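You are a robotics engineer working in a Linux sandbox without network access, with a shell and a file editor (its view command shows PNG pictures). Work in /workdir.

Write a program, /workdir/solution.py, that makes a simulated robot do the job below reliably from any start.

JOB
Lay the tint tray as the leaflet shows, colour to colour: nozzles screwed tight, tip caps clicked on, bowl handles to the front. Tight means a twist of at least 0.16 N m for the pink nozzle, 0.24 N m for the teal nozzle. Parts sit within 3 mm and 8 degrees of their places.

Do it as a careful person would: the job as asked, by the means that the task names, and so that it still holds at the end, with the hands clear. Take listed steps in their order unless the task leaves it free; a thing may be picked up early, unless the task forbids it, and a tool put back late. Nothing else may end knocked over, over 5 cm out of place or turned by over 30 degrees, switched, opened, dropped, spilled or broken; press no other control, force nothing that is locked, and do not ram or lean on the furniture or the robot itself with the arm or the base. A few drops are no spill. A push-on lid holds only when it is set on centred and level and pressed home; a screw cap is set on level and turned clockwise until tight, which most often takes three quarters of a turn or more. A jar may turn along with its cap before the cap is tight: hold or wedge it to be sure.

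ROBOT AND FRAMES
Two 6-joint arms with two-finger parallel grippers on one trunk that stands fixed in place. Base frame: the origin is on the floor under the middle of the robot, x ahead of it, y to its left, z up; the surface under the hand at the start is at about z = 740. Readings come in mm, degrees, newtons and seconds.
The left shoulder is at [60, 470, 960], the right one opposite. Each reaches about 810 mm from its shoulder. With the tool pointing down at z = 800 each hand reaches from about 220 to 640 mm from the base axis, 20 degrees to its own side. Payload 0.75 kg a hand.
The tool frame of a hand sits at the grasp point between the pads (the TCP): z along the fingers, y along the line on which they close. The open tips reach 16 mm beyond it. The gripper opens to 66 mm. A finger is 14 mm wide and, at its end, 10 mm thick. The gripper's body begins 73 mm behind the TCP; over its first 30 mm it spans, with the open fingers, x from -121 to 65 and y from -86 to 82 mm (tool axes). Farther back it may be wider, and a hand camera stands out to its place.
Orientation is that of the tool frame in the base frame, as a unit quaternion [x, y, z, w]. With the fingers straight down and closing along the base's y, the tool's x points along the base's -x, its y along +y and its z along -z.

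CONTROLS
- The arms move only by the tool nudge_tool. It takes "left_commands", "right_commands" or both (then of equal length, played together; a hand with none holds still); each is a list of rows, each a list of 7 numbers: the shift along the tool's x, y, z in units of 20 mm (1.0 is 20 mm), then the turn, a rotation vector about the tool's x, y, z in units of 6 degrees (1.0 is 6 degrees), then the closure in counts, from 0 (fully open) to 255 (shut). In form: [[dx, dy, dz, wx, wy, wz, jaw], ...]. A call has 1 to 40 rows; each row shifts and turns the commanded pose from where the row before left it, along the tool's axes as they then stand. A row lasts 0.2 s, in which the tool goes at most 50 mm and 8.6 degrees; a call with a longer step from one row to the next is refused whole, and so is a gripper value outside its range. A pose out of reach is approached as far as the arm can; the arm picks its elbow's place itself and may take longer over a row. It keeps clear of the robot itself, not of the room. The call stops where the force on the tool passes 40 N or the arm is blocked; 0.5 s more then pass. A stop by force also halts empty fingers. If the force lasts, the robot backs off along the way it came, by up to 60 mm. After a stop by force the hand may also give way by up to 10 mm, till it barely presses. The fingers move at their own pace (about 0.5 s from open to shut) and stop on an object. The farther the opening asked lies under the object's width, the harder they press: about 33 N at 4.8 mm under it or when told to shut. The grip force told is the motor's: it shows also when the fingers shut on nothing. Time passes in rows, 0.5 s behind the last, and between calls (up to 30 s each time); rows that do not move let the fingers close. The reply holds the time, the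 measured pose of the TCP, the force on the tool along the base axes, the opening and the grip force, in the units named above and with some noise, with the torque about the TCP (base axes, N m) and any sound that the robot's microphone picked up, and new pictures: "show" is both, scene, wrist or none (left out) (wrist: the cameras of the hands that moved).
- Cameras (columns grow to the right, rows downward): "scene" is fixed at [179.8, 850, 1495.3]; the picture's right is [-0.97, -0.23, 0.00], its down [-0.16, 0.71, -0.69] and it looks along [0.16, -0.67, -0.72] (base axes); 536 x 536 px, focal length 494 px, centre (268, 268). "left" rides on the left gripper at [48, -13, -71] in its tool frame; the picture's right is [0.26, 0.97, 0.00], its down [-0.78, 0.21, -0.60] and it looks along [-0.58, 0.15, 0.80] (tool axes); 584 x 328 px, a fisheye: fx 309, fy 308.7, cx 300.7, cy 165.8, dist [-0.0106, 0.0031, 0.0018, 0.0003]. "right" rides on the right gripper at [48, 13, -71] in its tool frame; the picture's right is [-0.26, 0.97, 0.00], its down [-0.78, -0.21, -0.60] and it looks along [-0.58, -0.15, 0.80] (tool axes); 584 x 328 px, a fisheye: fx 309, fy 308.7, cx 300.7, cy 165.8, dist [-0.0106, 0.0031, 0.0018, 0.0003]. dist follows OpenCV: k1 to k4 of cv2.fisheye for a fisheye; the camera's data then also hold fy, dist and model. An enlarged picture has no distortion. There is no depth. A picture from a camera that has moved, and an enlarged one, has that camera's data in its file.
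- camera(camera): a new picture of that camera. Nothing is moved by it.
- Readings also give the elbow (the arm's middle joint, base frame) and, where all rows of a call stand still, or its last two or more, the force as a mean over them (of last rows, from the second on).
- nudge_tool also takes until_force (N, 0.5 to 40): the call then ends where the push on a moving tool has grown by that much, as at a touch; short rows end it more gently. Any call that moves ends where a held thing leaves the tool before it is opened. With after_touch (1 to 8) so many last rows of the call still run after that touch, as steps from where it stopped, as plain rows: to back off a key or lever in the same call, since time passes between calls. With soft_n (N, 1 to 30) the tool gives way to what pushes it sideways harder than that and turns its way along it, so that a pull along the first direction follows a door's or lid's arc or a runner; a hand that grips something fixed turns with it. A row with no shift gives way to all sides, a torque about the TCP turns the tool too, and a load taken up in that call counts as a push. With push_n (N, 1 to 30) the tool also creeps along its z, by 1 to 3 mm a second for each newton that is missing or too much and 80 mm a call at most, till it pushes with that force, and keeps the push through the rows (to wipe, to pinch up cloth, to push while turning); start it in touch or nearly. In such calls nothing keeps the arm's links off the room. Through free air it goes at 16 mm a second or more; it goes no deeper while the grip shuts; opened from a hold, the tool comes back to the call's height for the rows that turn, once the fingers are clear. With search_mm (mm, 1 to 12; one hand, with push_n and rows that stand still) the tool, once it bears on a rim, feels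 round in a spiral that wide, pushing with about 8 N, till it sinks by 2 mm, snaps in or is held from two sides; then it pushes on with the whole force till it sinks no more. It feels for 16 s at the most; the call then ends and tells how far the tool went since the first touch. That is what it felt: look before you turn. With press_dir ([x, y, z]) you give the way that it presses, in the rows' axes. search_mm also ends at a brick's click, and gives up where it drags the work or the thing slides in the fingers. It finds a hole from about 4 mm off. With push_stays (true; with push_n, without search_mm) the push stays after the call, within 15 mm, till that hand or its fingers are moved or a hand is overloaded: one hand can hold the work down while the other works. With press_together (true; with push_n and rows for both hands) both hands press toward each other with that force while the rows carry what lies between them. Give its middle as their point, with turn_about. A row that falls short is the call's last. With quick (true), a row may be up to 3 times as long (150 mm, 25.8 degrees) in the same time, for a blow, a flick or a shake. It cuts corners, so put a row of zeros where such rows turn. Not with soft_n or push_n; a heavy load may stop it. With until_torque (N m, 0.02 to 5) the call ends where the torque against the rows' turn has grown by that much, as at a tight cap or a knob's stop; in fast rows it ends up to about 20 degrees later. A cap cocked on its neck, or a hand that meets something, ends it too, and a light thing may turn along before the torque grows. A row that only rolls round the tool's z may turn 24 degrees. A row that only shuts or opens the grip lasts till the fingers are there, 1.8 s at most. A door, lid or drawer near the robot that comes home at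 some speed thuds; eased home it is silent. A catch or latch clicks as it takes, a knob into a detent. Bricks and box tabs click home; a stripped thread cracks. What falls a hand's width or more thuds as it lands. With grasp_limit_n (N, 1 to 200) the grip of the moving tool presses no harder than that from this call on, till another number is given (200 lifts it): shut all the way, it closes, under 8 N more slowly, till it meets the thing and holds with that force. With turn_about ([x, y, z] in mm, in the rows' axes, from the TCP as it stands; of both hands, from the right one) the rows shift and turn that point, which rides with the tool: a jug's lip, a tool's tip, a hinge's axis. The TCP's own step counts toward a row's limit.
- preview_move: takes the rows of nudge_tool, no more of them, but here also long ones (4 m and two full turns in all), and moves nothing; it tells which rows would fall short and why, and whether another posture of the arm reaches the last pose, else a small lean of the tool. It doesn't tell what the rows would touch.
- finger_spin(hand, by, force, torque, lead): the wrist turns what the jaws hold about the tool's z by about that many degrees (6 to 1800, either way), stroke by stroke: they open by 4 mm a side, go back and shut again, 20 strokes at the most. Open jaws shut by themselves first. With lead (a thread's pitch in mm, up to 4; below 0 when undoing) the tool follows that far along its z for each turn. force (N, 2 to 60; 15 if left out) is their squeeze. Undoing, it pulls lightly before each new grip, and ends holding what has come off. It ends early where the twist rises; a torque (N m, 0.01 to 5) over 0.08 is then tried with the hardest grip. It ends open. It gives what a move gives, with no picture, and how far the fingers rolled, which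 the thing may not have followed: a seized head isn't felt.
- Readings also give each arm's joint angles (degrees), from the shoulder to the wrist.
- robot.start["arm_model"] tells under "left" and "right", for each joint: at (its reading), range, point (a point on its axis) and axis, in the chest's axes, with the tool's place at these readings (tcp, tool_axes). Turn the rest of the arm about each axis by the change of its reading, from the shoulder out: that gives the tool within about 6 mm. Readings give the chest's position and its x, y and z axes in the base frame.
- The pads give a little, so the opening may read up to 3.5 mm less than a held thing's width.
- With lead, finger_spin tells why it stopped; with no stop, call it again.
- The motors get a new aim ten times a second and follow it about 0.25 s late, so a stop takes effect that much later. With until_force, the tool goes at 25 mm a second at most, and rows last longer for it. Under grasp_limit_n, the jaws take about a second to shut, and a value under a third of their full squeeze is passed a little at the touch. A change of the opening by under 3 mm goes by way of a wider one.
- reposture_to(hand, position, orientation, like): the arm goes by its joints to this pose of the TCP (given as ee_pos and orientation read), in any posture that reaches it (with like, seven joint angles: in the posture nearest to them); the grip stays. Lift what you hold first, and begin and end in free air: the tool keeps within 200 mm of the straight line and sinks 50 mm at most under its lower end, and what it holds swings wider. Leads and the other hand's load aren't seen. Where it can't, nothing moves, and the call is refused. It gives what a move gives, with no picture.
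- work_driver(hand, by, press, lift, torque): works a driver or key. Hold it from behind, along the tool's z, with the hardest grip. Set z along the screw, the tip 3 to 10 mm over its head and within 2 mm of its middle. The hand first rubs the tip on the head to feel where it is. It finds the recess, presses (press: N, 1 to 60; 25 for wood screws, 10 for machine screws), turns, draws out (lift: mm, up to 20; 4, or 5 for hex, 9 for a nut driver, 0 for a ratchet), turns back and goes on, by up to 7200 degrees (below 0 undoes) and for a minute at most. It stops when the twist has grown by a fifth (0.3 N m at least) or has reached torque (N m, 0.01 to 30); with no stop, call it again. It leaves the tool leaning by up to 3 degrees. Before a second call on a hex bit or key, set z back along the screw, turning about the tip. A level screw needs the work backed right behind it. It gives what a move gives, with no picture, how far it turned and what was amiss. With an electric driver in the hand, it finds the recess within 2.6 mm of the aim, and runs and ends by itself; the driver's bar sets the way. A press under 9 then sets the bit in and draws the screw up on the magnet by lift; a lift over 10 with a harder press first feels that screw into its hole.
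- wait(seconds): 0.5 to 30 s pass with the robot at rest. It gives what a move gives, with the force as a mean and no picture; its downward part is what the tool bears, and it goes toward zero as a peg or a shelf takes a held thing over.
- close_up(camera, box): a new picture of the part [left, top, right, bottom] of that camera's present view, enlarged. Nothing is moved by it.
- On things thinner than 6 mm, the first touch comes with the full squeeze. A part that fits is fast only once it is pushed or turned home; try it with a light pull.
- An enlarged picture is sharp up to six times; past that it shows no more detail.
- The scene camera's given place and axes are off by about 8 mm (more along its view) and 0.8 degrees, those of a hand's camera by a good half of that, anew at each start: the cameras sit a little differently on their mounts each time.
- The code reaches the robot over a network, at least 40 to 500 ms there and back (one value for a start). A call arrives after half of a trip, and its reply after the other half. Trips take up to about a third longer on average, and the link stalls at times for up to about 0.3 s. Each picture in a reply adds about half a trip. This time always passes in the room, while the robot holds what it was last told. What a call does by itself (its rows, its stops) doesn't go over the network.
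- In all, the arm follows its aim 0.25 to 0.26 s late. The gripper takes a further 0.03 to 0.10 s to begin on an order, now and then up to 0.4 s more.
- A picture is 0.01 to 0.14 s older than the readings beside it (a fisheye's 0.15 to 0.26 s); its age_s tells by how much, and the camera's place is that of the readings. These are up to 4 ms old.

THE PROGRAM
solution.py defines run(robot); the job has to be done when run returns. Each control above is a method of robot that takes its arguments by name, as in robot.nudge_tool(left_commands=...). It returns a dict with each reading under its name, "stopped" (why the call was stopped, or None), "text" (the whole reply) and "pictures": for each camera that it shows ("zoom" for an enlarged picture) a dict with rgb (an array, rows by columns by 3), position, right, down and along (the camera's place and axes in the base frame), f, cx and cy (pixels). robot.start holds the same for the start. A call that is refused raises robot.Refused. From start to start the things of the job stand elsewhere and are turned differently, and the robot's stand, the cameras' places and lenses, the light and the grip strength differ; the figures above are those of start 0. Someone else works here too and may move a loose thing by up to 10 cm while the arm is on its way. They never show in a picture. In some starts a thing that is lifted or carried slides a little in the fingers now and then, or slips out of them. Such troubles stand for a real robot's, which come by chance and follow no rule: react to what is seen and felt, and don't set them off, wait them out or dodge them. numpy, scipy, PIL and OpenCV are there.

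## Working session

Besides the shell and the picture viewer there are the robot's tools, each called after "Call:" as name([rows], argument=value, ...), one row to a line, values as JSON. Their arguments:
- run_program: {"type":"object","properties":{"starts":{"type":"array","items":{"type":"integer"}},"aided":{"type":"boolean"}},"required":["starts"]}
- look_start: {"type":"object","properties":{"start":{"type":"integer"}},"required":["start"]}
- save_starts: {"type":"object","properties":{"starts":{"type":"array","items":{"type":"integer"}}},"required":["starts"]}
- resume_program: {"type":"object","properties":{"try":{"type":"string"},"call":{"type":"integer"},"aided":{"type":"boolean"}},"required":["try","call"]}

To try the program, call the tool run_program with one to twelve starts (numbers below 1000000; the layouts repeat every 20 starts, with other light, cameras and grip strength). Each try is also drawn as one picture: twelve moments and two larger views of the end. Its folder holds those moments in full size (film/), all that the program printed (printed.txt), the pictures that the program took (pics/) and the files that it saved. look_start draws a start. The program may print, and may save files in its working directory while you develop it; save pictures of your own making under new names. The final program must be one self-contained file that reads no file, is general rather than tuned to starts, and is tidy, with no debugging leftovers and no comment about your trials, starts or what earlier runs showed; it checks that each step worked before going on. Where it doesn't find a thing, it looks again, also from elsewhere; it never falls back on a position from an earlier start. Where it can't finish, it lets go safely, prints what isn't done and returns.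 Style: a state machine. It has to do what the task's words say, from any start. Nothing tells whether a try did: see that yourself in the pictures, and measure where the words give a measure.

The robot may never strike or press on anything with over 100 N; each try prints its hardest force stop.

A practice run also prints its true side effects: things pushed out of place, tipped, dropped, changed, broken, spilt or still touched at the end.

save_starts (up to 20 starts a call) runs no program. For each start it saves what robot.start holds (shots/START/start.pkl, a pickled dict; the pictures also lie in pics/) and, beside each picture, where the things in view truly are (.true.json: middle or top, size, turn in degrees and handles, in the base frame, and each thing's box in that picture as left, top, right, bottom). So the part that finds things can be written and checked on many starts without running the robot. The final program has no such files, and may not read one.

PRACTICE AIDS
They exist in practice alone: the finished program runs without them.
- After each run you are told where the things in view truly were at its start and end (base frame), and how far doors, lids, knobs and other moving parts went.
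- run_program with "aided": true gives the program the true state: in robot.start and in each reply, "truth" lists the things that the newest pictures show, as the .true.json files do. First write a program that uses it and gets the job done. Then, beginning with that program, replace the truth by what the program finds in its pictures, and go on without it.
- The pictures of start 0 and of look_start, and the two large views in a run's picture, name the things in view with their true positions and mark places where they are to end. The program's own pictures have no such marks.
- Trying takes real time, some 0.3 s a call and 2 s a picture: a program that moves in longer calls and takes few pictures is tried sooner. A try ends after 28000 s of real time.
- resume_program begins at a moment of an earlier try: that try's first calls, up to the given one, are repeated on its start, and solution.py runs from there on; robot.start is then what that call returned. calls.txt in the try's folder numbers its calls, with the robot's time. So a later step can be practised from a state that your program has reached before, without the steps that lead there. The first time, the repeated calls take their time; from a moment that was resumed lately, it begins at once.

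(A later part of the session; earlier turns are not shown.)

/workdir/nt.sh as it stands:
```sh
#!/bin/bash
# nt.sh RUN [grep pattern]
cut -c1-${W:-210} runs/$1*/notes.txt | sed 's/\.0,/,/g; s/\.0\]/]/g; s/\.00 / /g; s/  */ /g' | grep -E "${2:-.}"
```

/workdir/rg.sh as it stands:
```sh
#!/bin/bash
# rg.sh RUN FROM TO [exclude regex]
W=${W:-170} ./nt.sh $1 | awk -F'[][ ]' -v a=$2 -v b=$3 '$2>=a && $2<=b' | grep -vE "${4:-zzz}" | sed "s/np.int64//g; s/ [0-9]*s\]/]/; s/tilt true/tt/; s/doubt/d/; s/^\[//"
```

```bash
cd /workdir && ./rg.sh 033_start1 143 154 'STATE|cand|find' | grep -E "teal nozzle|TROUBLE"; ./rg.sh 033_start8 117 125 'STATE|cand|find' | grep -E "teal nozzle|TROUBLE";  ./rg.sh 033_start6 803 830 'STATE|fit (tray|pink)'; ./rg.sh 033_start0 125 146 'STATE|fit (tray|pink)'; ./rg.sh 033_start6 165 300 'STATE|fit (tray|pink)|pushed|miss' | grep -E "HOP|fit teal (noz|bot)" | cut -c1-130 | head -24
```

```text
143] fit teal nozzle weak n [0 0 0] sup 0 moved [0. 0. 0.] 0.0deg d 4.4 err [ 5.05 2.28 -0.1 ] tt 0 mine 0.1
143] PLAN teal nozzle [('right', 4, (150), 2.8, 'F')]
146] fit teal nozzle OK n [30] sup 0.97 moved [ 0.95 -1.42 0.05] 0.1deg d 1.2 err [ 6. 0.86 -0.04] tt 0 mine 0.1
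148] fit teal nozzle DENIED n [0] sup 0 moved [0. 0. 0.] 0.0deg d 4.4 err [-84. -42.14 -0.04] tt 0 mine 0.1
148] TROUBLE the teal nozzle is not where it was
154] fit teal nozzle DENIED n [0 0 0] sup 0 moved [0. 0. 0.] 0.0deg d 4.4 err [-84. -42.14 -0.04] tt 0 mine 0.1
154] PLAN teal nozzle [('right', 4, (180), 3.7, 'F')]
119] fit teal nozzle DENIED n [5] sup 0.14 moved [ 2.74 -1.17 -0.01] 2.2deg d 3.5 err [ 8.77 -1.87 -12.89] tt 0 mine 113.1
119] TROUBLE the teal nozzle is not where it was
125] fit teal nozzle DENIED n [ 1 9 13] sup 0.29 moved [ 0.13 -0.44 -0.94] 5.4deg d 2.2 err [ 8.77 -1.87 -12.89] tt 0 mine 113.1
803] fit teal tube OK n [87] sup 0.96 moved [ 0.1 -0.61 -1.14] 3.8deg d 0.6 err [ 2.72 -3.46 -0.66] tt 0 mine 0.4
803] placed teal tube True 3.81
803] PLAN teal brush [('left', 0, (345), 4.5, 'F')]
806] fit teal brush OK n [66] sup 1 moved [-2.1 1.08 -0.37] 0.5deg d 3.5 err [ 2.37 -0.62 0.31] tt 90 mine 89.6
808] fit teal brush OK n [140] sup 0.99 moved [ 0.43 -0.15 -3.03] 4.0deg d 2.6 err [ 2.8 -0.77 -2.72] tt 90 mine 88.1
814] fit teal brush OK n [145] sup 0.79 moved [ 2.33 -1.96 1.03] 2.9deg d 1.8 err [ 3.13 1.27 -1.69] tt 90 mine 86.9
828] miss [-2.23 0.39 -5.37] 29
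829] gap 10.90
829] TROUBLE the fingers did not close on the teal brush
126] fit teal bottle OK n [102] sup 0.82 moved [-0.26 -0.05 0.83] 1.0deg d 0.5 err [-8.17 0.67 -0.08] tt 0 mine 1.2
131] miss [-0.35 -0.52 -0.22] 16
132] gap 42.30
137] fit teal bottle OK n [83] sup 0.78 moved [-0.01 -0.9 0.8 ] 1.2deg d 0.5 err [-7.79 1.37 -0. ] tt 1 mine 0.6
138] text: stopped in row 11 (left hand): the force on the tool passed its limit at 40 N (the readings are from after the stop); the commanded pose is now the me
140] text: stopped in row 7 (left hand): the force on the tool passed its limit at 40 N (the readings are from after the stop); the commanded pose is now the mea
142] text: stopped in row 8 (left hand): the force on the tool passed its limit at 40 N (the readings are from after the stop); the commanded pose is now the mea
145] fit teal bottle OK n [56] sup 0.81 moved [-0.12 -0.01 -0.01] 0.3deg d 0.7 err [-8.64 2.78 -0.42] tt 0 mine 0.5
145] fit teal brush weak n [0] sup 0 moved [ 0. -0. 0.] 0.0deg d 12.0 err [-7.45 2.74 -5.66] tt 90 mine 90.0
166] fit teal nozzle OK n [57] sup 0.79 moved [ 0.17 0.28 -0.25] 0.3deg d 0.4 err [ 1.33 -3.52 -0.59] tt 0 mine 0.3
170] fit teal nozzle OK n [49] sup 0.83 moved [ 0.04 -0.14 0.17] 0.0deg d 0.4 err [ 1.38 -3.66 -0.42] tt 0 mine 0.3
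178] fit teal nozzle OK n [47] sup 0.82 moved [ 0.15 0.98 -0.03] 0.3deg d 0.3 err [ 1.73 -3.13 -0.91] tt 1 mine 0.9
181] fit teal nozzle OK n [21] sup 0.75 moved [-0.1 -0.05 0.07] 0.2deg d 0.4 err [ 1.14 -3.76 -1.28] tt 0 mine 0.2
182] fit teal nozzle OK n [40] sup 0.87 moved [0.08 0.03 0.11] 0.1deg d 0.3 err [ 1.13 -3.53 -1.08] tt 0 mine 0.2
183] fit teal bottle weak n [0] sup 0 moved [-0. 0. -0.] 0.0deg d 0.8 err [ 3.11 -3.09 -0.05] tt 0 mine 0.1
191] fit teal nozzle OK n [34] sup 0.87 moved [0.02 0.02 0.09] 0.1deg d 0.3 err [ 1.39 -3.32 -0.59] tt 1 mine 0.7
191] fit teal bottle weak n [0] sup 0 moved [-0. 0. -0.] 0.0deg d 0.8 err [ 3.11 -3.09 -0.05] tt 0 mine 0.1
202] HOP 0 0 height 13.71
205] fit teal nozzle OK n [34] sup 0.89 moved [0.03 0.01 0.05] 0.1deg d 0.3 err [ 1.24 -3. -0.54] tt 0 mine 0.2
205] fit teal bottle weak n [0] sup 0 moved [-0. 0. -0.] 0.0deg d 0.8 err [ 2.11 -3.09 -0.05] tt 0 mine 0.1
221] HOP 1 0 height 13.49
224] fit teal nozzle OK n [33] sup 0.87 moved [ 0.01 -0.01 0.04] 0.1deg d 0.3 err [ 1.96 -3.93 -0.72] tt 0 mine 0.1
224] fit teal bottle weak n [0] sup 0 moved [-0. 0. -0.] 0.0deg d 0.8 err [ 2.11 -3.09 -0.05] tt 0 mine 0.1
239] HOP -1 0 height 13.60
242] fit teal nozzle OK n [34] sup 0.89 moved [0.02 0.03 0.05] 0.1deg d 0.3 err [ 1.24 -2.99 0.04] tt 0 mine 0.3
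242] fit teal bottle weak n [0] sup 0 moved [-0. 0. -0.] 0.0deg d 0.8 err [ 2.11 -3.09 -0.05] tt 0 mine 0.1
260] HOP 0 1 height 13.91
263] fit teal nozzle OK n [35] sup 0.92 moved [0.03 0.02 0.03] 0.0deg d 0.3 err [ 1.62 -3.82 -0.21] tt 0 mine 0.1
263] fit teal bottle weak n [0] sup 0 moved [-0. 0. -0.] 0.0deg d 0.8 err [ 2.11 -3.09 -0.05] tt 0 mine 0.1
276] HOP 0 -1 height 6.58
283] fit teal nozzle OK n [34] sup 0.94 moved [-2.03 -1.1 0.16] 0.2deg d 0.5 err [ 1.32 -3.11 1.48] tt 0 mine 0.3
288] fit teal nozzle OK n [39] sup 1 moved [-0.79 -1.04 0.25] 0.3deg d 0.7 err [ 0.8 -2.92 1.01] tt 0 mine 0.4
292] fit teal nozzle OK n [41] sup 0.85 moved [ 0.33 -0.11 -0.89] 0.2deg d 0.6 err [ 1.13 -3.03 0.12] tt 0 mine 0.5
```

```bash
cd /workdir; wc -l src/*; cat bld.py; cat ed.py; cat src/a_geom.py src/b_view.py
```

```text
   164 src/a_geom.py
   276 src/b_view.py
   134 src/c_shapes.py
   101 src/d_parts.py
   166 src/e_room.py
   277 src/f_plan.py
   370 src/g_arm.py
   110 src/h_sight.py
   168 src/i_find.py
   226 src/j_skills.py
    87 src/k_scout.py
   170 src/l_job.py
  2249 total
"""bld.py EXP [RUN CALL]: builds solution.py from src + harness + exp, optionally with a checkpoint"""
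import sys,glob,pickle,zlib,base64
src=''.join(open(f).read().rstrip('\n')+'\n\n\n' for f in sorted(glob.glob('/workdir/src/[a-z]_*.py')))
open('/workdir/lib0.py','w').write(src)
if sys.argv[1]=='final': open('/workdir/solution.py','w').write(src.rstrip('\n')+'\n');sys.exit()
res=''
if len(sys.argv)>2:
    C=pickle.load(open(f'/workdir/runs/{sys.argv[2]}/checkpoints.pkl','rb'))
    if len(sys.argv)==3: [print(k,c['name']) for k,c in C.items()];sys.exit()
    res=base64.b64encode(zlib.compress(pickle.dumps(C[int(sys.argv[3])]))).decode()
out=src+open('/workdir/exp/harness.py').read()+'RESUME=%r\n'%res+open('/workdir/exp/common.py').read()+open(f'/workdir/exp/{sys.argv[1]}.py').read()
compile(out,'solution.py','exec');open('/workdir/solution.py','w').write(out)
def sub(f,a,b,n=1):
    f='/workdir/'+f;s=open(f).read();assert a in s,(f,a);open(f,'w').write(s.replace(a,b,n))
def between(f,a,b,new):
    f='/workdir/'+f;s=open(f).read();i=s.index(a);j=s.index(b,i) if b else len(s);open(f,'w').write(s[:i]+new+s[j:])
"""Lays the tint tray: bottles, nozzles, tip caps, tubes, brushes and bowls, in the leaflet's order.

Units are mm, degrees and newtons; poses are 4 x 4 matrices in the base frame.
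"""
import collections
import contextlib
import dataclasses
import functools
import itertools

import cv2
import numpy as np
from scipy.ndimage import gaussian_filter1d, maximum_filter1d, median_filter
from scipy.optimize import least_squares
from scipy.spatial import ConvexHull, cKDTree
from scipy.spatial.distance import cdist
from scipy.spatial.transform import Rotation

# ---------------------------------------------------------------- geometry

UP = np.array([0.0, 0.0, 1.0])


def norm(v):
    return float(np.linalg.norm(v))


def unit(v):
    return np.asarray(v, float) / max(norm(v), 1e-9)


def wrap(angle):
    return (angle + 180.0) % 360.0 - 180.0


def angle_between(a, b):
    return float(np.degrees(np.arccos(np.clip(unit(a) @ unit(b), -1.0, 1.0))))


def frame(rotation=None, place=(0, 0, 0)):
    pose = np.eye(4)
    if rotation is not None:
        pose[:3, :3] = rotation
    pose[:3, 3] = place
    return pose


def shift(x=0.0, y=0.0, z=0.0):
    return frame(None, (x, y, z))


def turn(x=0.0, y=0.0, z=0.0):
    """The pose of a turn, given as a rotation vector."""
    return frame(cv2.Rodrigues(np.radians([float(x), float(y), float(z)]))[0])


def turn_of(pose):
    return np.degrees(Rotation.from_matrix(pose[:3, :3]).as_rotvec())


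def invert(pose):
    return frame(pose[:3, :3].T, -pose[:3, :3].T @ pose[:3, 3])


def carry(pose, points):
    return np.asarray(points, float) @ pose[:3, :3].T + pose[:3, 3]


def step(x):
    """The pose of three shifts and three turns."""
    return shift(*x[:3]) @ turn(*x[3:6])


def step_of(pose):
    return np.r_[pose[:3, 3], turn_of(pose)]


def blend(a, b, t):
    return a @ step(step_of(invert(a) @ b) * t)


def heading(v):
    return float(np.degrees(np.arctan2(v[1], v[0])))


def squared_up(rotation):
    u, _, vt = np.linalg.svd(rotation)
    return u @ vt


# ---------------------------------------------------------------- the arms' kinematics

SHOULDER = {"left": np.array([60.0, 470.0, 960.0]), "right": np.array([60.0, -470.0, 960.0])}
UPPER_ARM = np.array([59.55, 0.0, 300.0])
FOREARM = 300.0
HAND = 199.7
JOINT_LOW = np.array([-150.0, -95.0, 20.0, -160.0, 12.0, -168.0])
JOINT_HIGH = np.array([150.0, 68.0, 160.0, 160.0, 120.0, 168.0])


def _about_z(angle):
    c, s = np.cos(np.radians(angle)), np.sin(np.radians(angle))
    return np.array([[c, -s, 0.0], [s, c, 0.0], [0.0, 0.0, 1.0]])


def _about_y(angle):
    c, s = np.cos(np.radians(angle)), np.sin(np.radians(angle))
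    return np.array([[c, 0.0, s], [0.0, 1.0, 0.0], [-s, 0.0, c]])


def links(side, q):
    """The elbow, the wrist and the tool's pose at the joint angles q."""
    waist = _about_z(q[0])
    elbow = SHOULDER[side] + waist @ _about_y(q[1]) @ UPPER_ARM
    forearm = waist @ _about_y(q[1] + q[2])
    wrist = elbow + FOREARM * forearm[:, 2]
    tool = forearm @ _about_z(-q[3]) @ _about_y(q[4]) @ _about_z(-q[5])
    return elbow, wrist, frame(tool, wrist + HAND * tool[:, 2])


def forward(side, q):
    return links(side, q)[2]


def postures_for(side, poses):
    """The joint angles, elbow up, that give these poses of the tool; not numbers beyond the arm's reach."""
    x, y, z = np.moveaxis(poses[..., :3, 3] - HAND * poses[..., :3, 2] - SHOULDER[side], -1, 0)
    upper, crook = norm(UPPER_ARM), np.arctan2(UPPER_ARM[0], UPPER_ARM[2])
    cosine = (x * x + y * y + z * z - upper ** 2 - FOREARM ** 2) / (2 * upper * FOREARM)
    bend = np.arccos(np.where(np.abs(cosine) < 1, cosine, np.nan))
    waist, lean = np.arctan2(y, x), np.arctan2(np.hypot(x, y), z) - np.arctan2(FOREARM * np.sin(bend), upper + FOREARM * cosine)
    ahead, left, up = np.moveaxis(poses[..., :3, :3], (-2, -1), (0, 1))
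    ahead, left = np.cos(waist) * ahead + np.sin(waist) * left, np.cos(waist) * left - np.sin(waist) * ahead
    ahead, along = np.cos(lean + bend) * ahead - np.sin(lean + bend) * up, np.sin(lean + bend) * ahead + np.cos(lean + bend) * up
    hand = [-np.arctan2(left[2], ahead[2]), np.arctan2(np.hypot(left[2], ahead[2]), along[2]), -np.arctan2(along[1], -along[0])]
    return np.degrees(np.stack([waist, lean - crook, bend + crook] + hand, axis=-1))


def within_range(q, slack=0.0):
    """Whether postures are well inside the joints' ranges and away from singular ones."""
    return ((q > JOINT_LOW - slack) & (q < JOINT_HIGH + slack)).all(axis=-1)


def posture(side, pose, slack=0.0):
    q = postures_for(side, pose)
    return q if within_range(q, slack) else None


def jacobian(side, q):
    """The tool's shift (mm) and turn (degrees), in base axes, for one degree of each joint."""
    pose = forward(side, q)
    columns = []
    for change in np.eye(6) * 0.01:
        moved = forward(side, q + change)
        spin = moved[:3, :3] @ pose[:3, :3].T
        columns.append(np.r_[moved[:3, 3] - pose[:3, 3], np.degrees([spin[2, 1], spin[0, 2], spin[1, 0]])] / 0.01)
    return np.array(columns).T


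def pointing(place, yaw, lean=0.0):
    """The tool pointing down, leaning by `lean` toward the heading `yaw`, its camera behind."""
    return shift(*place) @ turn(z=yaw) @ turn(y=180.0 - lean)


# ---------------------------------------------------------------- pictures and outlines

PINK, TEAL, DARK, PLAIN = 1, -1, 2, 0


def camera_pose(picture):
    axes = np.c_[picture["right"], picture["down"], picture["along"]]
    return frame(squared_up(axes), picture["position"])


class View:
    """A picture and the pose of the camera that took it."""

    def __init__(self, picture, pose=None):
        self.given = camera_pose(picture)
        self.pose = self.given if pose is None else pose
        self.focal = np.array([picture["f"], picture.get("fy", picture["f"])], float)
        self.centre = np.array([picture["cx"], picture["cy"]], float)
        self.dist = picture["dist"] if picture.get("model") == "fisheye" else None
        self.doubt, self.fingers = 0.7, []
        self.rgb = picture["rgb"]
        self.size = np.array(self.rgb.shape[1::-1], float)
        colour = self.rgb.astype(np.float32)
        self.redness = colour[..., 0] - colour[..., 1]
        self.whiteness = np.ascontiguousarray(colour.min(axis=2))
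        wooden = colour[..., 1] - colour[..., 2] > 0.25 * np.abs(self.redness)
        self.hue = self.redness / (np.maximum(colour[..., 0], colour[..., 1]) + 12.0) * ~wooden
        self.tint = np.clip((self.hue - 0.20) / 0.10, 0, 1) - np.clip((-self.hue - 0.30) / 0.12, 0, 1)

    def mask(self, colour):
        """Where the picture shows this colour: its clear patches and their paler seams."""
        clear = (self.hue * colour > {PINK: 0.32, TEAL: 0.42}[colour]).astype(np.uint8)
        seamed = cv2.dilate(clear, np.ones((5, 5), np.uint8)) * (self.hue * colour > {PINK: 0.18, TEAL: 0.26}[colour])
        return cv2.morphologyEx(seamed, cv2.MORPH_CLOSE, np.ones((5, 5), np.uint8))

    def pixels(self, local):
        """The pixels of points that are given in the camera's own axes."""
        if self.dist is None:
            return self.centre + self.focal * local[..., :2] / np.maximum(local[..., 2:], 1e-3)
        radius = np.hypot(local[..., 0], local[..., 1]) + 1e-9
        angle = np.arctan2(radius, local[..., 2])
        bent = angle * np.polyval(np.r_[self.dist[::-1], 1.0], angle ** 2)
        return self.centre + self.focal * local[..., :2] * (bent / radius)[..., None]

    def project(self, points):
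        return self.pixels(carry(invert(self.pose), points))

    def on_level(self, pixels, height):
        """The points at this height that an undistorted picture shows at these pixels."""
        flat = (np.atleast_2d(pixels) - self.centre) / self.focal
        rays = np.c_[flat, np.ones(len(flat))] @ self.pose[:3, :3].T
        return self.pose[:3, 3] + rays * ((height - self.pose[2, 3]) / np.minimum(rays[:, 2], -1e-3))[:, None]

    def inside(self, pixels, margin=3.0):
        return ((pixels > margin) & (pixels < self.size - margin)).all(axis=-1)

    def scale_at(self, point):
        """Pixels to the mm at this point."""
        return self.focal[0] / max(norm(point - self.pose[:3, 3]), 40.0)

    def box_around(self, points, span):
        """The part of the picture that shows these points, at least `span` wide where they are."""
        pixels = np.clip(self.project(points), 0, self.size)
        low, high = pixels.min(axis=0), pixels.max(axis=0)
        half = np.minimum(max((high - low).max() + 16, span * self.scale_at(np.mean(points, axis=0))), self.size) / 2
        middle = np.clip((low + high) / 2, half, self.size - half)
        return [int(v) for v in np.r_[middle - half, middle + half]]


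def sample(image, pixels):
    grid = (pixels - 0.5).astype(np.float32)
    return cv2.remap(image, grid[..., 0], grid[..., 1], cv2.INTER_LINEAR, borderMode=cv2.BORDER_REPLICATE)


def depth_inside(polygon, pixels):
    """How far the pixels lie inside a convex polygon; below zero outside."""
    edge = np.roll(polygon, -1, axis=0) - polygon
    normal = np.c_[edge[:, 1], -edge[:, 0]] / (np.linalg.norm(edge, axis=1)[:, None] + 1e-9)
    return ((polygon * normal).sum(axis=1) - pixels @ normal.T).min(axis=1)


class Patch:
    """A convex piece of a thing as one view shows it, with the rims of its bore, if it has one."""

    def __init__(self, view, pose, piece, slack):
        self.piece, self.colour, self.slack = piece, piece.colour, slack
        self.to_piece = invert(pose)
        eye = carry(self.to_piece, view.pose[:3, 3])
        self.front = piece.faces[piece.faces @ np.r_[eye, 1.0] > 0]
        self.loops = [self._loop(view, invert(view.pose) @ pose, points) for points in [piece.points] + piece.bore]
        self.low, self.high = self.loops[0][1].min(axis=0), self.loops[0][1].max(axis=0)

    @staticmethod
    def _loop(view, to_camera, points):
        pixels = view.pixels(carry(to_camera, points))
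        order = cv2.convexHull(pixels.astype(np.float32), returnPoints=False).ravel()
        return points[order], pixels[order]

    def covers(self, pixels, margin):
        """Which pixels it fills, or misses by less than the margin."""
        filled = ((pixels > self.low - margin) & (pixels < self.high + margin)).all(axis=1)
        if filled.any():
            filled &= depth_inside(self.loops[0][1], pixels) > -margin
            if len(self.loops) > 1:
                filled &= ~np.all([depth_inside(rim, pixels) > margin for _, rim in self.loops[1:]], axis=0)
        return filled

    def behind(self, points):
        """Which of these points of the room it cannot hide, since it lies behind them."""
        return (carry(self.to_piece, points) @ self.front[:, :3].T + self.front[:, 3] > -0.3).any(axis=1)

    def hides(self, points, pixels):
        hidden = self.covers(pixels, self.slack)
        if len(self.loops) > 1:
            hidden &= depth_inside(self.loops[-1][1], pixels) < self.slack
        return hidden & ~self.behind(points) if hidden.any() else hidden

    def border(self, spacing):
        """Points along the outline: in the thing's frame, as pixels, and their outward normals."""
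        found = []
        for k, (points, pixels) in enumerate(self.loops):
            edge = np.roll(pixels, -1, axis=0) - pixels
            length = np.linalg.norm(edge, axis=1) + 1e-9
            run = np.r_[0.0, np.cumsum(length)]
            count = int(np.clip(run[-1] / spacing, 16, 160))
            at = (np.arange(count) + 0.5) * run[-1] / count
            i = np.searchsorted(run, at) - 1
            t = ((at - run[i]) / length[i])[:, None]
            spot = pixels[i] + edge[i] * t
            normal = np.c_[edge[i, 1], -edge[i, 0]] / length[i, None] * (-1 if k else 1)
            keep = np.ones(count, bool)
            for m, (_, rim) in enumerate(self.loops):
                if k and m and m != k:
                    keep &= depth_inside(rim, spot) > 1.0
            point = points[i] * (1 - t) + np.roll(points, -1, axis=0)[i] * t
            found.append((point[keep], spot[keep], normal[keep]))
        return [np.concatenate(column) for column in zip(*found)]


def patches(view, pose, pieces, slack=0.0):
    """The pieces that lie in front of the camera and in its picture."""
    ahead = invert(view.pose)[2] @ pose
    found = [Patch(view, pose, piece, slack) for piece in pieces if (piece.points @ ahead[:3] + ahead[3]).max() > 30]
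    return [patch for patch in found if (patch.high > 0).all() and (patch.low < view.size).all()]


def outline(view, pose, pieces, others=(), spacing=6.0):
    """The visible colour borders of a thing: its points, their pixels, their normals and colours."""
    own = patches(view, pose, pieces)
    found = [(np.zeros((0, 3)), np.zeros((0, 2)), np.zeros((0, 2)), np.zeros(0))]
    for patch in own:
        point, spot, normal = patch.border(spacing)
        colour, place = np.full(len(point), patch.colour), carry(pose, point)
        rest = [other for other in own if other is not patch]
        if patch.colour == PLAIN:
            for other in rest:
                if other.colour in (PINK, TEAL):
                    joint = other.piece.distance(point) < 0.2
                    colour[joint & other.covers(spot + 2.0 * normal, -1.0) & other.behind(place)] = other.colour
            normal = -normal
        elif patch.colour != DARK and not patch.piece.bore:
            inward = patch.piece.points.mean(axis=0) - point
            place = carry(pose, point + 1.2 * inward / np.linalg.norm(inward, axis=1)[:, None])
        keep = view.inside(spot) & (colour != PLAIN)
        for other in rest + list(others):
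            if not keep.any():
                break
            if other.colour == patch.colour != PLAIN:
                keep &= ~other.covers(spot + 2.0 * normal, other.slack + 0.5)
            keep &= ~other.hides(place, spot - 2.0 * normal)
        found.append((point[keep], spot[keep], normal[keep], colour[keep]))
    return [np.concatenate(column) for column in zip(*found)]


def find_edges(view, spot, normal, colour, reach):
    """How far along each normal the picture's colour border lies, and whether there is one."""
    offsets = np.arange(-reach - 3.0, reach + 4.0)
    pixels = spot[:, None] + normal[:, None] * offsets[None, :, None]
    dark = (colour == DARK)[:, None]
    profile = np.where(dark, -sample(view.whiteness, pixels), sample(view.redness, pixels) * colour[:, None])
    fall = -gaussian_filter1d(profile, 1.0, axis=1, order=1)[:, 2:-2]
    inner, outer, offsets = profile[:, 1:-5], profile[:, 5:-1], offsets[2:-2]
    peak = (fall[:, 1:-1] >= fall[:, :-2]) & (fall[:, 1:-1] > fall[:, 2:])
    peak &= np.where(dark, inner > 0.9 * outer, (inner > 12) & (outer < 0.55 * inner + 2))
    merit = np.where(peak, np.minimum(fall[:, 1:-1], 15) * np.exp(-0.5 * (offsets[1:-1] / (0.8 * reach)) ** 2), 0)
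    k, rows = merit.argmax(axis=1) + 1, np.arange(len(spot))
    before, top, after = fall[rows, k - 1], fall[rows, k], fall[rows, k + 1]
    offset = offsets[k] + 0.5 * (before - after) / np.minimum(before - 2 * top + after, -1e-6)
    return offset, (merit.max(axis=1) > 2) & view.inside(spot + normal * offset[:, None])


class Fit:
    """A thing's pose, fitted to its outline in one or more views.

    `spread` is how far each of the pose's three shifts and three turns, in the axes of `about`,
    is expected to be off; a zero holds it fast. Each view may be off by its own `doubt` besides.
    """

    def __init__(self, views, pieces, pose, spread, about, reaches, others=None, start=None):
        self.views, self.pieces = views, pieces
        self.others = others or [()] * len(views)
        self.about, self.rest = about, invert(about) @ pose
        doubts = [view.doubt if len(views) > 1 else 0.0 for view in views]
        self.prior = 1.0 / np.maximum(np.r_[spread, np.repeat(doubts, 3)], 1e-4) ** 2
        self.x = np.zeros(len(self.prior)) if start is None else start.x
        self.information = np.zeros((len(self.x), len(self.x)))
        self.found, self.expected = np.zeros(len(views), int), np.zeros(len(views), int)
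        for reach in reaches:
            self._round(reach)
        self.pose = self.about @ step(self.x[:6]) @ self.rest
        self.count = int(self.found.sum())
        self.support = self.count / max(self.expected.sum(), 1)
        self.good = self.count >= 10 and self.support >= 0.4
        self.denied = self.expected.sum() >= 16 and self.support < 0.3

    def seen_in(self, k, change=0.0):
        """The pose as view k alone has it."""
        return self.about @ step(self.x[:6] + np.r_[self.x[6 + 3 * k:9 + 3 * k], 0, 0, 0] + change) @ self.rest

    def doubt_at(self, point):
        """How unsure the place of this point of the thing is."""
        slope = np.c_[np.eye(3), np.radians(np.cross(np.eye(3), carry(self.rest, point)).T)]
        return float(np.sqrt(np.trace(slope @ np.linalg.inv(self.information + np.diag(self.prior))[:6, :6] @ slope.T)))

    def _round(self, reach):
        error, slope, source = np.zeros(0), np.zeros((0, len(self.x))), np.zeros(0, int)
        for k, (view, others) in enumerate(zip(self.views, self.others)):
            point, spot, normal, colour = outline(view, self.seen_in(k), self.pieces, others)
            self.expected[k] = len(point)
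            if len(point):
                offset, good = find_edges(view, spot, normal, colour, reach)
                here, *near = [(view.project(carry(self.seen_in(k, change), point[good])) * normal[good]).sum(axis=1)
                               for change in np.r_[np.zeros((1, 6)), np.eye(6) * 0.01]]
                rows = np.zeros((good.sum(), len(self.x)))
                rows[:, :6] = (np.array(near) - here).T / 0.01
                rows[:, 6 + 3 * k:9 + 3 * k] = rows[:, :3]
                error, slope, source = np.r_[error, -offset[good]], np.r_[slope, rows], np.r_[source, [k] * len(rows)]
        scale, change = max(0.7, reach / 4.0), np.zeros(len(self.x))
        for _ in range(4):
            weight = 0.25 / (scale ** 2 + (error + slope @ change) ** 2)
            self.information = slope.T @ (slope * weight[:, None])
            change = -np.linalg.solve(self.information + np.diag(self.prior), slope.T @ (weight * error) + self.prior * self.x)
        self.x = self.x + change
        self.found = np.bincount(source[np.abs(error + slope @ change) < 1.6].astype(int), minlength=len(self.views))


def match_roughly(view, pose, pieces, reach):
    """The pose that slides, turns and scales a thing's outline onto its colours in the picture."""
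    point, spot, normal, colour = outline(view, pose, pieces, spacing=12.0)
    if len(point) < 12:
        return pose
    tint = np.pad(cv2.GaussianBlur(view.tint, (0, 0), 2), 1)
    across, down = (grid.ravel() for grid in np.meshgrid(*[np.arange(-reach, reach + 1, 3)] * 2))

    def tint_at(pixels):
        rows = np.clip(pixels[:, 1:] + down + 1, 0, tint.shape[0] - 1).astype(int)
        return tint[rows, np.clip(pixels[:, :1] + across + 1, 0, tint.shape[1] - 1).astype(int)]

    best, target, middle = -1.0, spot, spot.mean(axis=0)
    for roll in (-6, -3, 0, 3, 6):
        for size in (0.94, 1.0, 1.06):
            moved = middle + (spot - middle) @ turn(z=roll)[:2, :2].T * size
            merit = (colour[:, None] * (tint_at(moved - 3 * normal) - tint_at(moved + 4 * normal))).mean(axis=0)
            k = merit.argmax()
            if merit[k] > best:
                best, target = merit[k], moved + [across[k], down[k]]

    def placed(x):
        return view.pose @ step(x) @ invert(view.pose) @ pose

    def misses(x):
        return np.r_[(view.project(carry(placed(x), point)) - target).ravel() / 10, x[:3] / 6, x[3:] / 4]

    return placed(least_squares(misses, np.zeros(6)).x)
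```

```bash
cd /workdir; cat src/c_shapes.py src/d_parts.py
```

```text
# ---------------------------------------------------------------- shapes

TABLE = 740.0
FLOOR = 7.2
FINGERTIP = 16.5


def ring(radius, z, x=0.0, y=0.0, across=None):
    angle = np.arange(32) * 2 * np.pi / 32
    return np.c_[x + radius * np.cos(angle), y + (across or radius) * np.sin(angle), np.full(32, z)]


def oblong(xs, ys, z):
    return np.array([[xs[0], ys[0], z], [xs[1], ys[0], z], [xs[1], ys[1], z], [xs[0], ys[1], z]], float)


def dotted(line, spacing):
    """Points at most `spacing` apart along a line through the given points."""
    run = np.r_[0.0, np.cumsum(np.linalg.norm(np.diff(line, axis=0), axis=1) + 1e-9)]
    at = np.linspace(0, run[-1], int(run[-1] / spacing) + 2)
    return np.stack([np.interp(at, run, column) for column in line.T], axis=1)


class Piece:
    """A convex piece of one colour, spanned by a stack of sections; `bore` holds the rims of a hole through it."""

    def __init__(self, colour, *sections, bore=()):
        self.colour, self.sections, self.bore = colour, sections, list(bore)
        self.points = np.concatenate(sections)
        self.faces = self._faces()

    def skin(self, spacing):
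        """Points all over its walls."""
        loops = [self.sections[0]]
        for low, high in zip(self.sections, self.sections[1:]):
            count = int(np.linalg.norm(high - low, axis=1).max() / spacing) + 1
            loops += [low + (high - low) * (i + 1) / count for i in range(count)]
        return np.concatenate([dotted(np.r_[loop, loop[:1]], spacing)[1:] for loop in loops])

    def distance(self, points):
        return (points @ self.faces[:, :3].T + self.faces[:, 3]).max(axis=1)

    def _faces(self):
        """The planes of a plain solid round it: normals and offsets."""
        middle = self.points.mean(axis=0)
        few = np.concatenate([section[::max(1, len(section) // 8)] for section in self.sections])
        normals = np.unique(ConvexHull(few - middle).equations[:, :3].round(2), axis=0)
        return np.c_[normals, -(self.points @ normals.T).max(axis=0)]


def turned(colour, *profile):
    return Piece(colour, *[ring(radius, z) for radius, z in profile])


def block(colour, xs, ys, zs):
    return Piece(colour, oblong(xs, ys, zs[0]), oblong(xs, ys, zs[1]))


def bottle_shape(colour):
    return [turned(PLAIN, (20.5, 0), (22, 2), (22, 66)), turned(colour, (22.1, 66), (22.1, 87)),
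            turned(PLAIN, (22.1, 87), (11.5, 100)), turned(PLAIN, (11.5, 100), (11.5, 114)),
            turned(DARK, (8.45, 113.9), (8.45, 114))]


def nozzle_shape(colour):
    return [turned(colour, (15.45, 0), (15.45, 16.9), (14.7, 17.9)), turned(colour, (11, 17.9), (5.9, 31)),
            turned(colour, (5.9, 31), (5.65, 38)), turned(PLAIN, (2.8, 38), (2.8, 46), (1.3, 50))]


def cap_shape(colour):
    return [turned(colour, (6.05, 0), (6.05, 17), (5.2, 18))]


def tube_shape(colour):
    def section(z):
        t = (z - 24) / 96
        return ring(12.2 - 10.7 * t, z, across=12.2 + 6.6 * t)

    return [turned(PLAIN, (8, 0), (9, 1), (9, 20)), Piece(PLAIN, ring(9, 20), section(24), section(38)),
            Piece(colour, section(38), section(111)), Piece(PLAIN, section(111), section(120))]


def brush_shape(colour):
    def section(half, z):
        return oblong((-3, 3), (-half, half), z)

    return [turned(colour, (1, 0), (3.35, 12), (3.35, 107)), Piece(colour, section(3.9, 107), section(7.8, 133.7)),
            Piece(colour, section(7.8, 133.7), section(19.7, 150.8), section(19.7, 164.3)),
            block(PLAIN, (-2, 2), (-19, 19), (164.3, 190))]


def bowl_shape(colour):
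    return [turned(colour, (35.5, 0), (35.5, 13)), turned(colour, (35.5, 13), (45.6, 27), (50.5, 40), (53.9, 51.6)),
            block(colour, (53, 81.2), (-11.2, 11.2), (44.4, 51))]


def rest_shape():
    return [block(PLAIN, (-45, 45), (y - 5, y + 5), (0, 10)) for y in (-40, 40)] + [block(PLAIN, (-6, 6), (-35, 35), (0, 4))]


def hand_shape(side, gap):
    pieces = []
    for way in (-1, 1):
        levels = [((-22, 20), 7, 28, -70), ((-31, 28), 6, 29, -42), ((-24, 18), 4, 24, -22), ((-1.5, 9), 0, 3, FINGERTIP)]
        pieces.append(Piece(PLAIN, *[oblong(xs, way * (gap / 2 + np.array([inner, outer])), z) for xs, inner, outer, z in levels]))
    camera = 13 if side == "right" else -13
    return pieces + [block(PLAIN, (-30, 30), (-86, 86), (-100, -68)), block(PLAIN, (-38, 36), (-32, 32), (-220, -100)),
                     block(PLAIN, (30, 66), (camera - 14, camera + 14), (-89, -62)),
                     Piece(PLAIN, oblong((-66, -38), (-26, 26), -137), oblong((-121, -38), (-26, 26), -112),
                           oblong((-109, -100), (-26, 26), -88))]


#                     x, y of the pink one, outer radius, bore, mouth, height
SOCKETS = {"bottle": (62.0, 36.0, 26.9, 23.0, 24.8, 32.2),
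           "tube": (66.0, 92.0, 13.4, 9.55, 11.55, 25.3),
           "brush": (60.0, 140.0, 8.9, 4.05, 6.0, 52.0),
           "bowl": (-38.0, 80.0, 41.1, 37.1, 38.85, 18.2)}


def tray_shape():
    pieces = []
    for x, y, outer, bore, mouth, top in SOCKETS.values():
        for colour in (PINK, TEAL):
            rims = [ring(radius, z, x, y * colour) for radius, z in ((bore, FLOOR), (bore, top - 3), (mouth, top))]
            pieces.append(Piece(colour, ring(outer, FLOOR, x, y * colour), ring(outer, top, x, y * colour), bore=rims))
    return pieces


TRAY_RIM = ([block(PLAIN, (x - 3, x + 3), (-165, 165), (0, 15)) for x in (-97, 97)]
            + [block(PLAIN, (-100, 100), (y - 3, y + 3), (0, 15)) for y in (-162, 162)])
NOZZLE_SEAT = 100.0
CAP_SEAT = 38.0


# ---------------------------------------------------------------- the parts and the ways to hold them

ALL_ROUND = tuple(range(0, 360, 15))
EITHER_WAY = (0, 180)


class Grip:
    """A way to hold a part: the tool's pose in the part's frame, to be turned about its axis by one of `angles`."""

    def __init__(self, pose, width, angles, cost):
        self.pose, self.width, self.angles, self.cost = pose, width, angles, cost


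def grips_across(height, past, width, leans, angles=ALL_ROUND, cost=0.0, pad=4.0):
    """Grips across the part's axis at this height, the tips reaching `past` it.

    A lean of 0 is from the top; above 0 the camera is on the side of the part's foot.
    """
    return [Grip(pointing((0, 0, height), 0, lean) @ shift(-pad, 0, past - FINGERTIP), width, angles, cost + min(abs(lean), 90) / 90)
            for lean in leans]


def rim_grips():
    wall = shift(51.0, 0, 42.5)
    return [Grip(wall @ turn(y=tilt) @ pointing((0, 0, 0), yaw, lean) @ shift(-4, 0, -8), 3.0, ALL_ROUND[3:-2], abs(lean) / 60)
            for tilt in (16,) for yaw in (90, -90) for lean in (-15, 0, 15, 30)]


def lying(height, pitch=0.0, at=0.0):
    """The pose of a part on its side, head along x, with the point `at` on its axis `height` over the ground."""
    return shift(z=height) @ turn(y=90 + pitch) @ shift(z=-at)


@dataclasses.dataclass(eq=False)
class Kind:
    """What the pink and the teal part of one kind share."""

    name: str
    shape: object
    grips: list
    period: int  # the least turn about its axis after which it is the same
    spin: float  # its turn in its place
    sink: float  # how deep it goes into or onto its place
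    play: float  # by how much it may miss its place and still go in
    rests: list  # the poses in which it stays on level ground
    perch: object = None  # the pose in which it lies across a bowl's ring


UPRIGHT = np.eye(4)
SIDELONG = (55, 65, 75, 90, 105, 120, 135, -60, -75, -90, -105, -120, -135)
ASKEW = (0, 15, 165, 180, 195, 345)
BOTTLE = Kind("bottle", bottle_shape,
              grips_across(72, 11, 44, (0, 15, 30, 45) + SIDELONG) + grips_across(72, 11, 44, (-15,), cost=0.6)
              + grips_across(107, 5, 23, (45, 55, 65, 75, -60, -75), cost=2.0),
              15, 0, 25, 2.5, [UPRIGHT, lying(22, at=60)])
NOZZLE = Kind("nozzle", nozzle_shape,
              grips_across(10.5, 8, 31, (-15, 0, 15, 30), pad=2.5) + grips_across(11.5, 6, 31, (40, 50), cost=0.3)
              + grips_across(9, 7, 31, SIDELONG, cost=0.6),
              15, 0, 14, 1.0, [UPRIGHT, lying(15.5, at=15), lying(15.5, 23, at=17)])
CAP = Kind("tip cap", cap_shape,
           grips_across(11, 7, 12, (-15, 0, 15, 30, 40, 50)) + grips_across(9, 5, 12, (135, 150, 165), cost=0.6)
           + grips_across(10, 3.5, 12, (65, 75, 90, 105, 120, -60, -75, -90, -120), cost=0.6),
           15, 0, 12, 1.5, [UPRIGHT, lying(6, at=9), shift(z=18) @ turn(x=180)])
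TUBE = Kind("tube", tube_shape,
            grips_across(52, 7, 28, SIDELONG, EITHER_WAY, 0.1) + grips_across(66, 6, 30, SIDELONG[:4], EITHER_WAY, 0.2)
            + grips_across(45, 3.5, 27, SIDELONG, ASKEW, 0.7) + grips_across(98, 10, 34, (0, 15, 30, 45), EITHER_WAY)
            + grips_across(11, 4, 18, (60, 75, 90, 105, 120, -60, -75, -90, -105, -120), cost=1.0),
            180, 90, 18, 1.8, [lying(10.3, 5, at=60)], lying(8.6, 6.4, at=60))
BRUSH = Kind("brush", brush_shape,
             grips_across(96, 6.5, 6.7, SIDELONG) + grips_across(96, 1.8, 6.7, (60, 75, 90, -75), EITHER_WAY, 0.8)
             + grips_across(157, 8, 39, (0, 15, 30, 45), EITHER_WAY) + grips_across(120, 6.5, 11.5, SIDELONG, EITHER_WAY, 0.3)
             + grips_across(40, 6.5, 6.7, SIDELONG, ASKEW, 1.0),
             180, 0, 45, 3.0, [lying(13.5, at=107), lying(3.4, at=107)], lying(3.4, at=107))
BOWL = Kind("bowl", bowl_shape, rim_grips(), 360, 180, 11, 2.5, [UPRIGHT])
ROUND = (BOTTLE, NOZZLE, CAP)
LEAFLET = (BOTTLE, NOZZLE, CAP, TUBE, BRUSH, BOWL)


class Thing:
    """A thing and where it is believed to be; `grip` is its pose in the frame of the tool that holds it.

    `penalties` count against the grips that have failed on it, `balks` against the one it is held in.
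    """

    def __init__(self, name, pieces, kind=None, colour=PLAIN):
        self.name, self.pieces, self.kind, self.colour = name, pieces, kind, colour
        self.skin = np.concatenate([piece.skin(5.0) for piece in pieces])
        self.middle = (self.skin.min(axis=0) + self.skin.max(axis=0)) / 2
        self.pose = None
        self.grip = None
        self.seated = self.done = False
        self.penalties = collections.Counter()
        self.balks = 0

    def points(self, pose=None):
        return carry(self.pose if pose is None else pose, self.skin)

    def centre(self):
        return carry(self.pose, self.middle)
```

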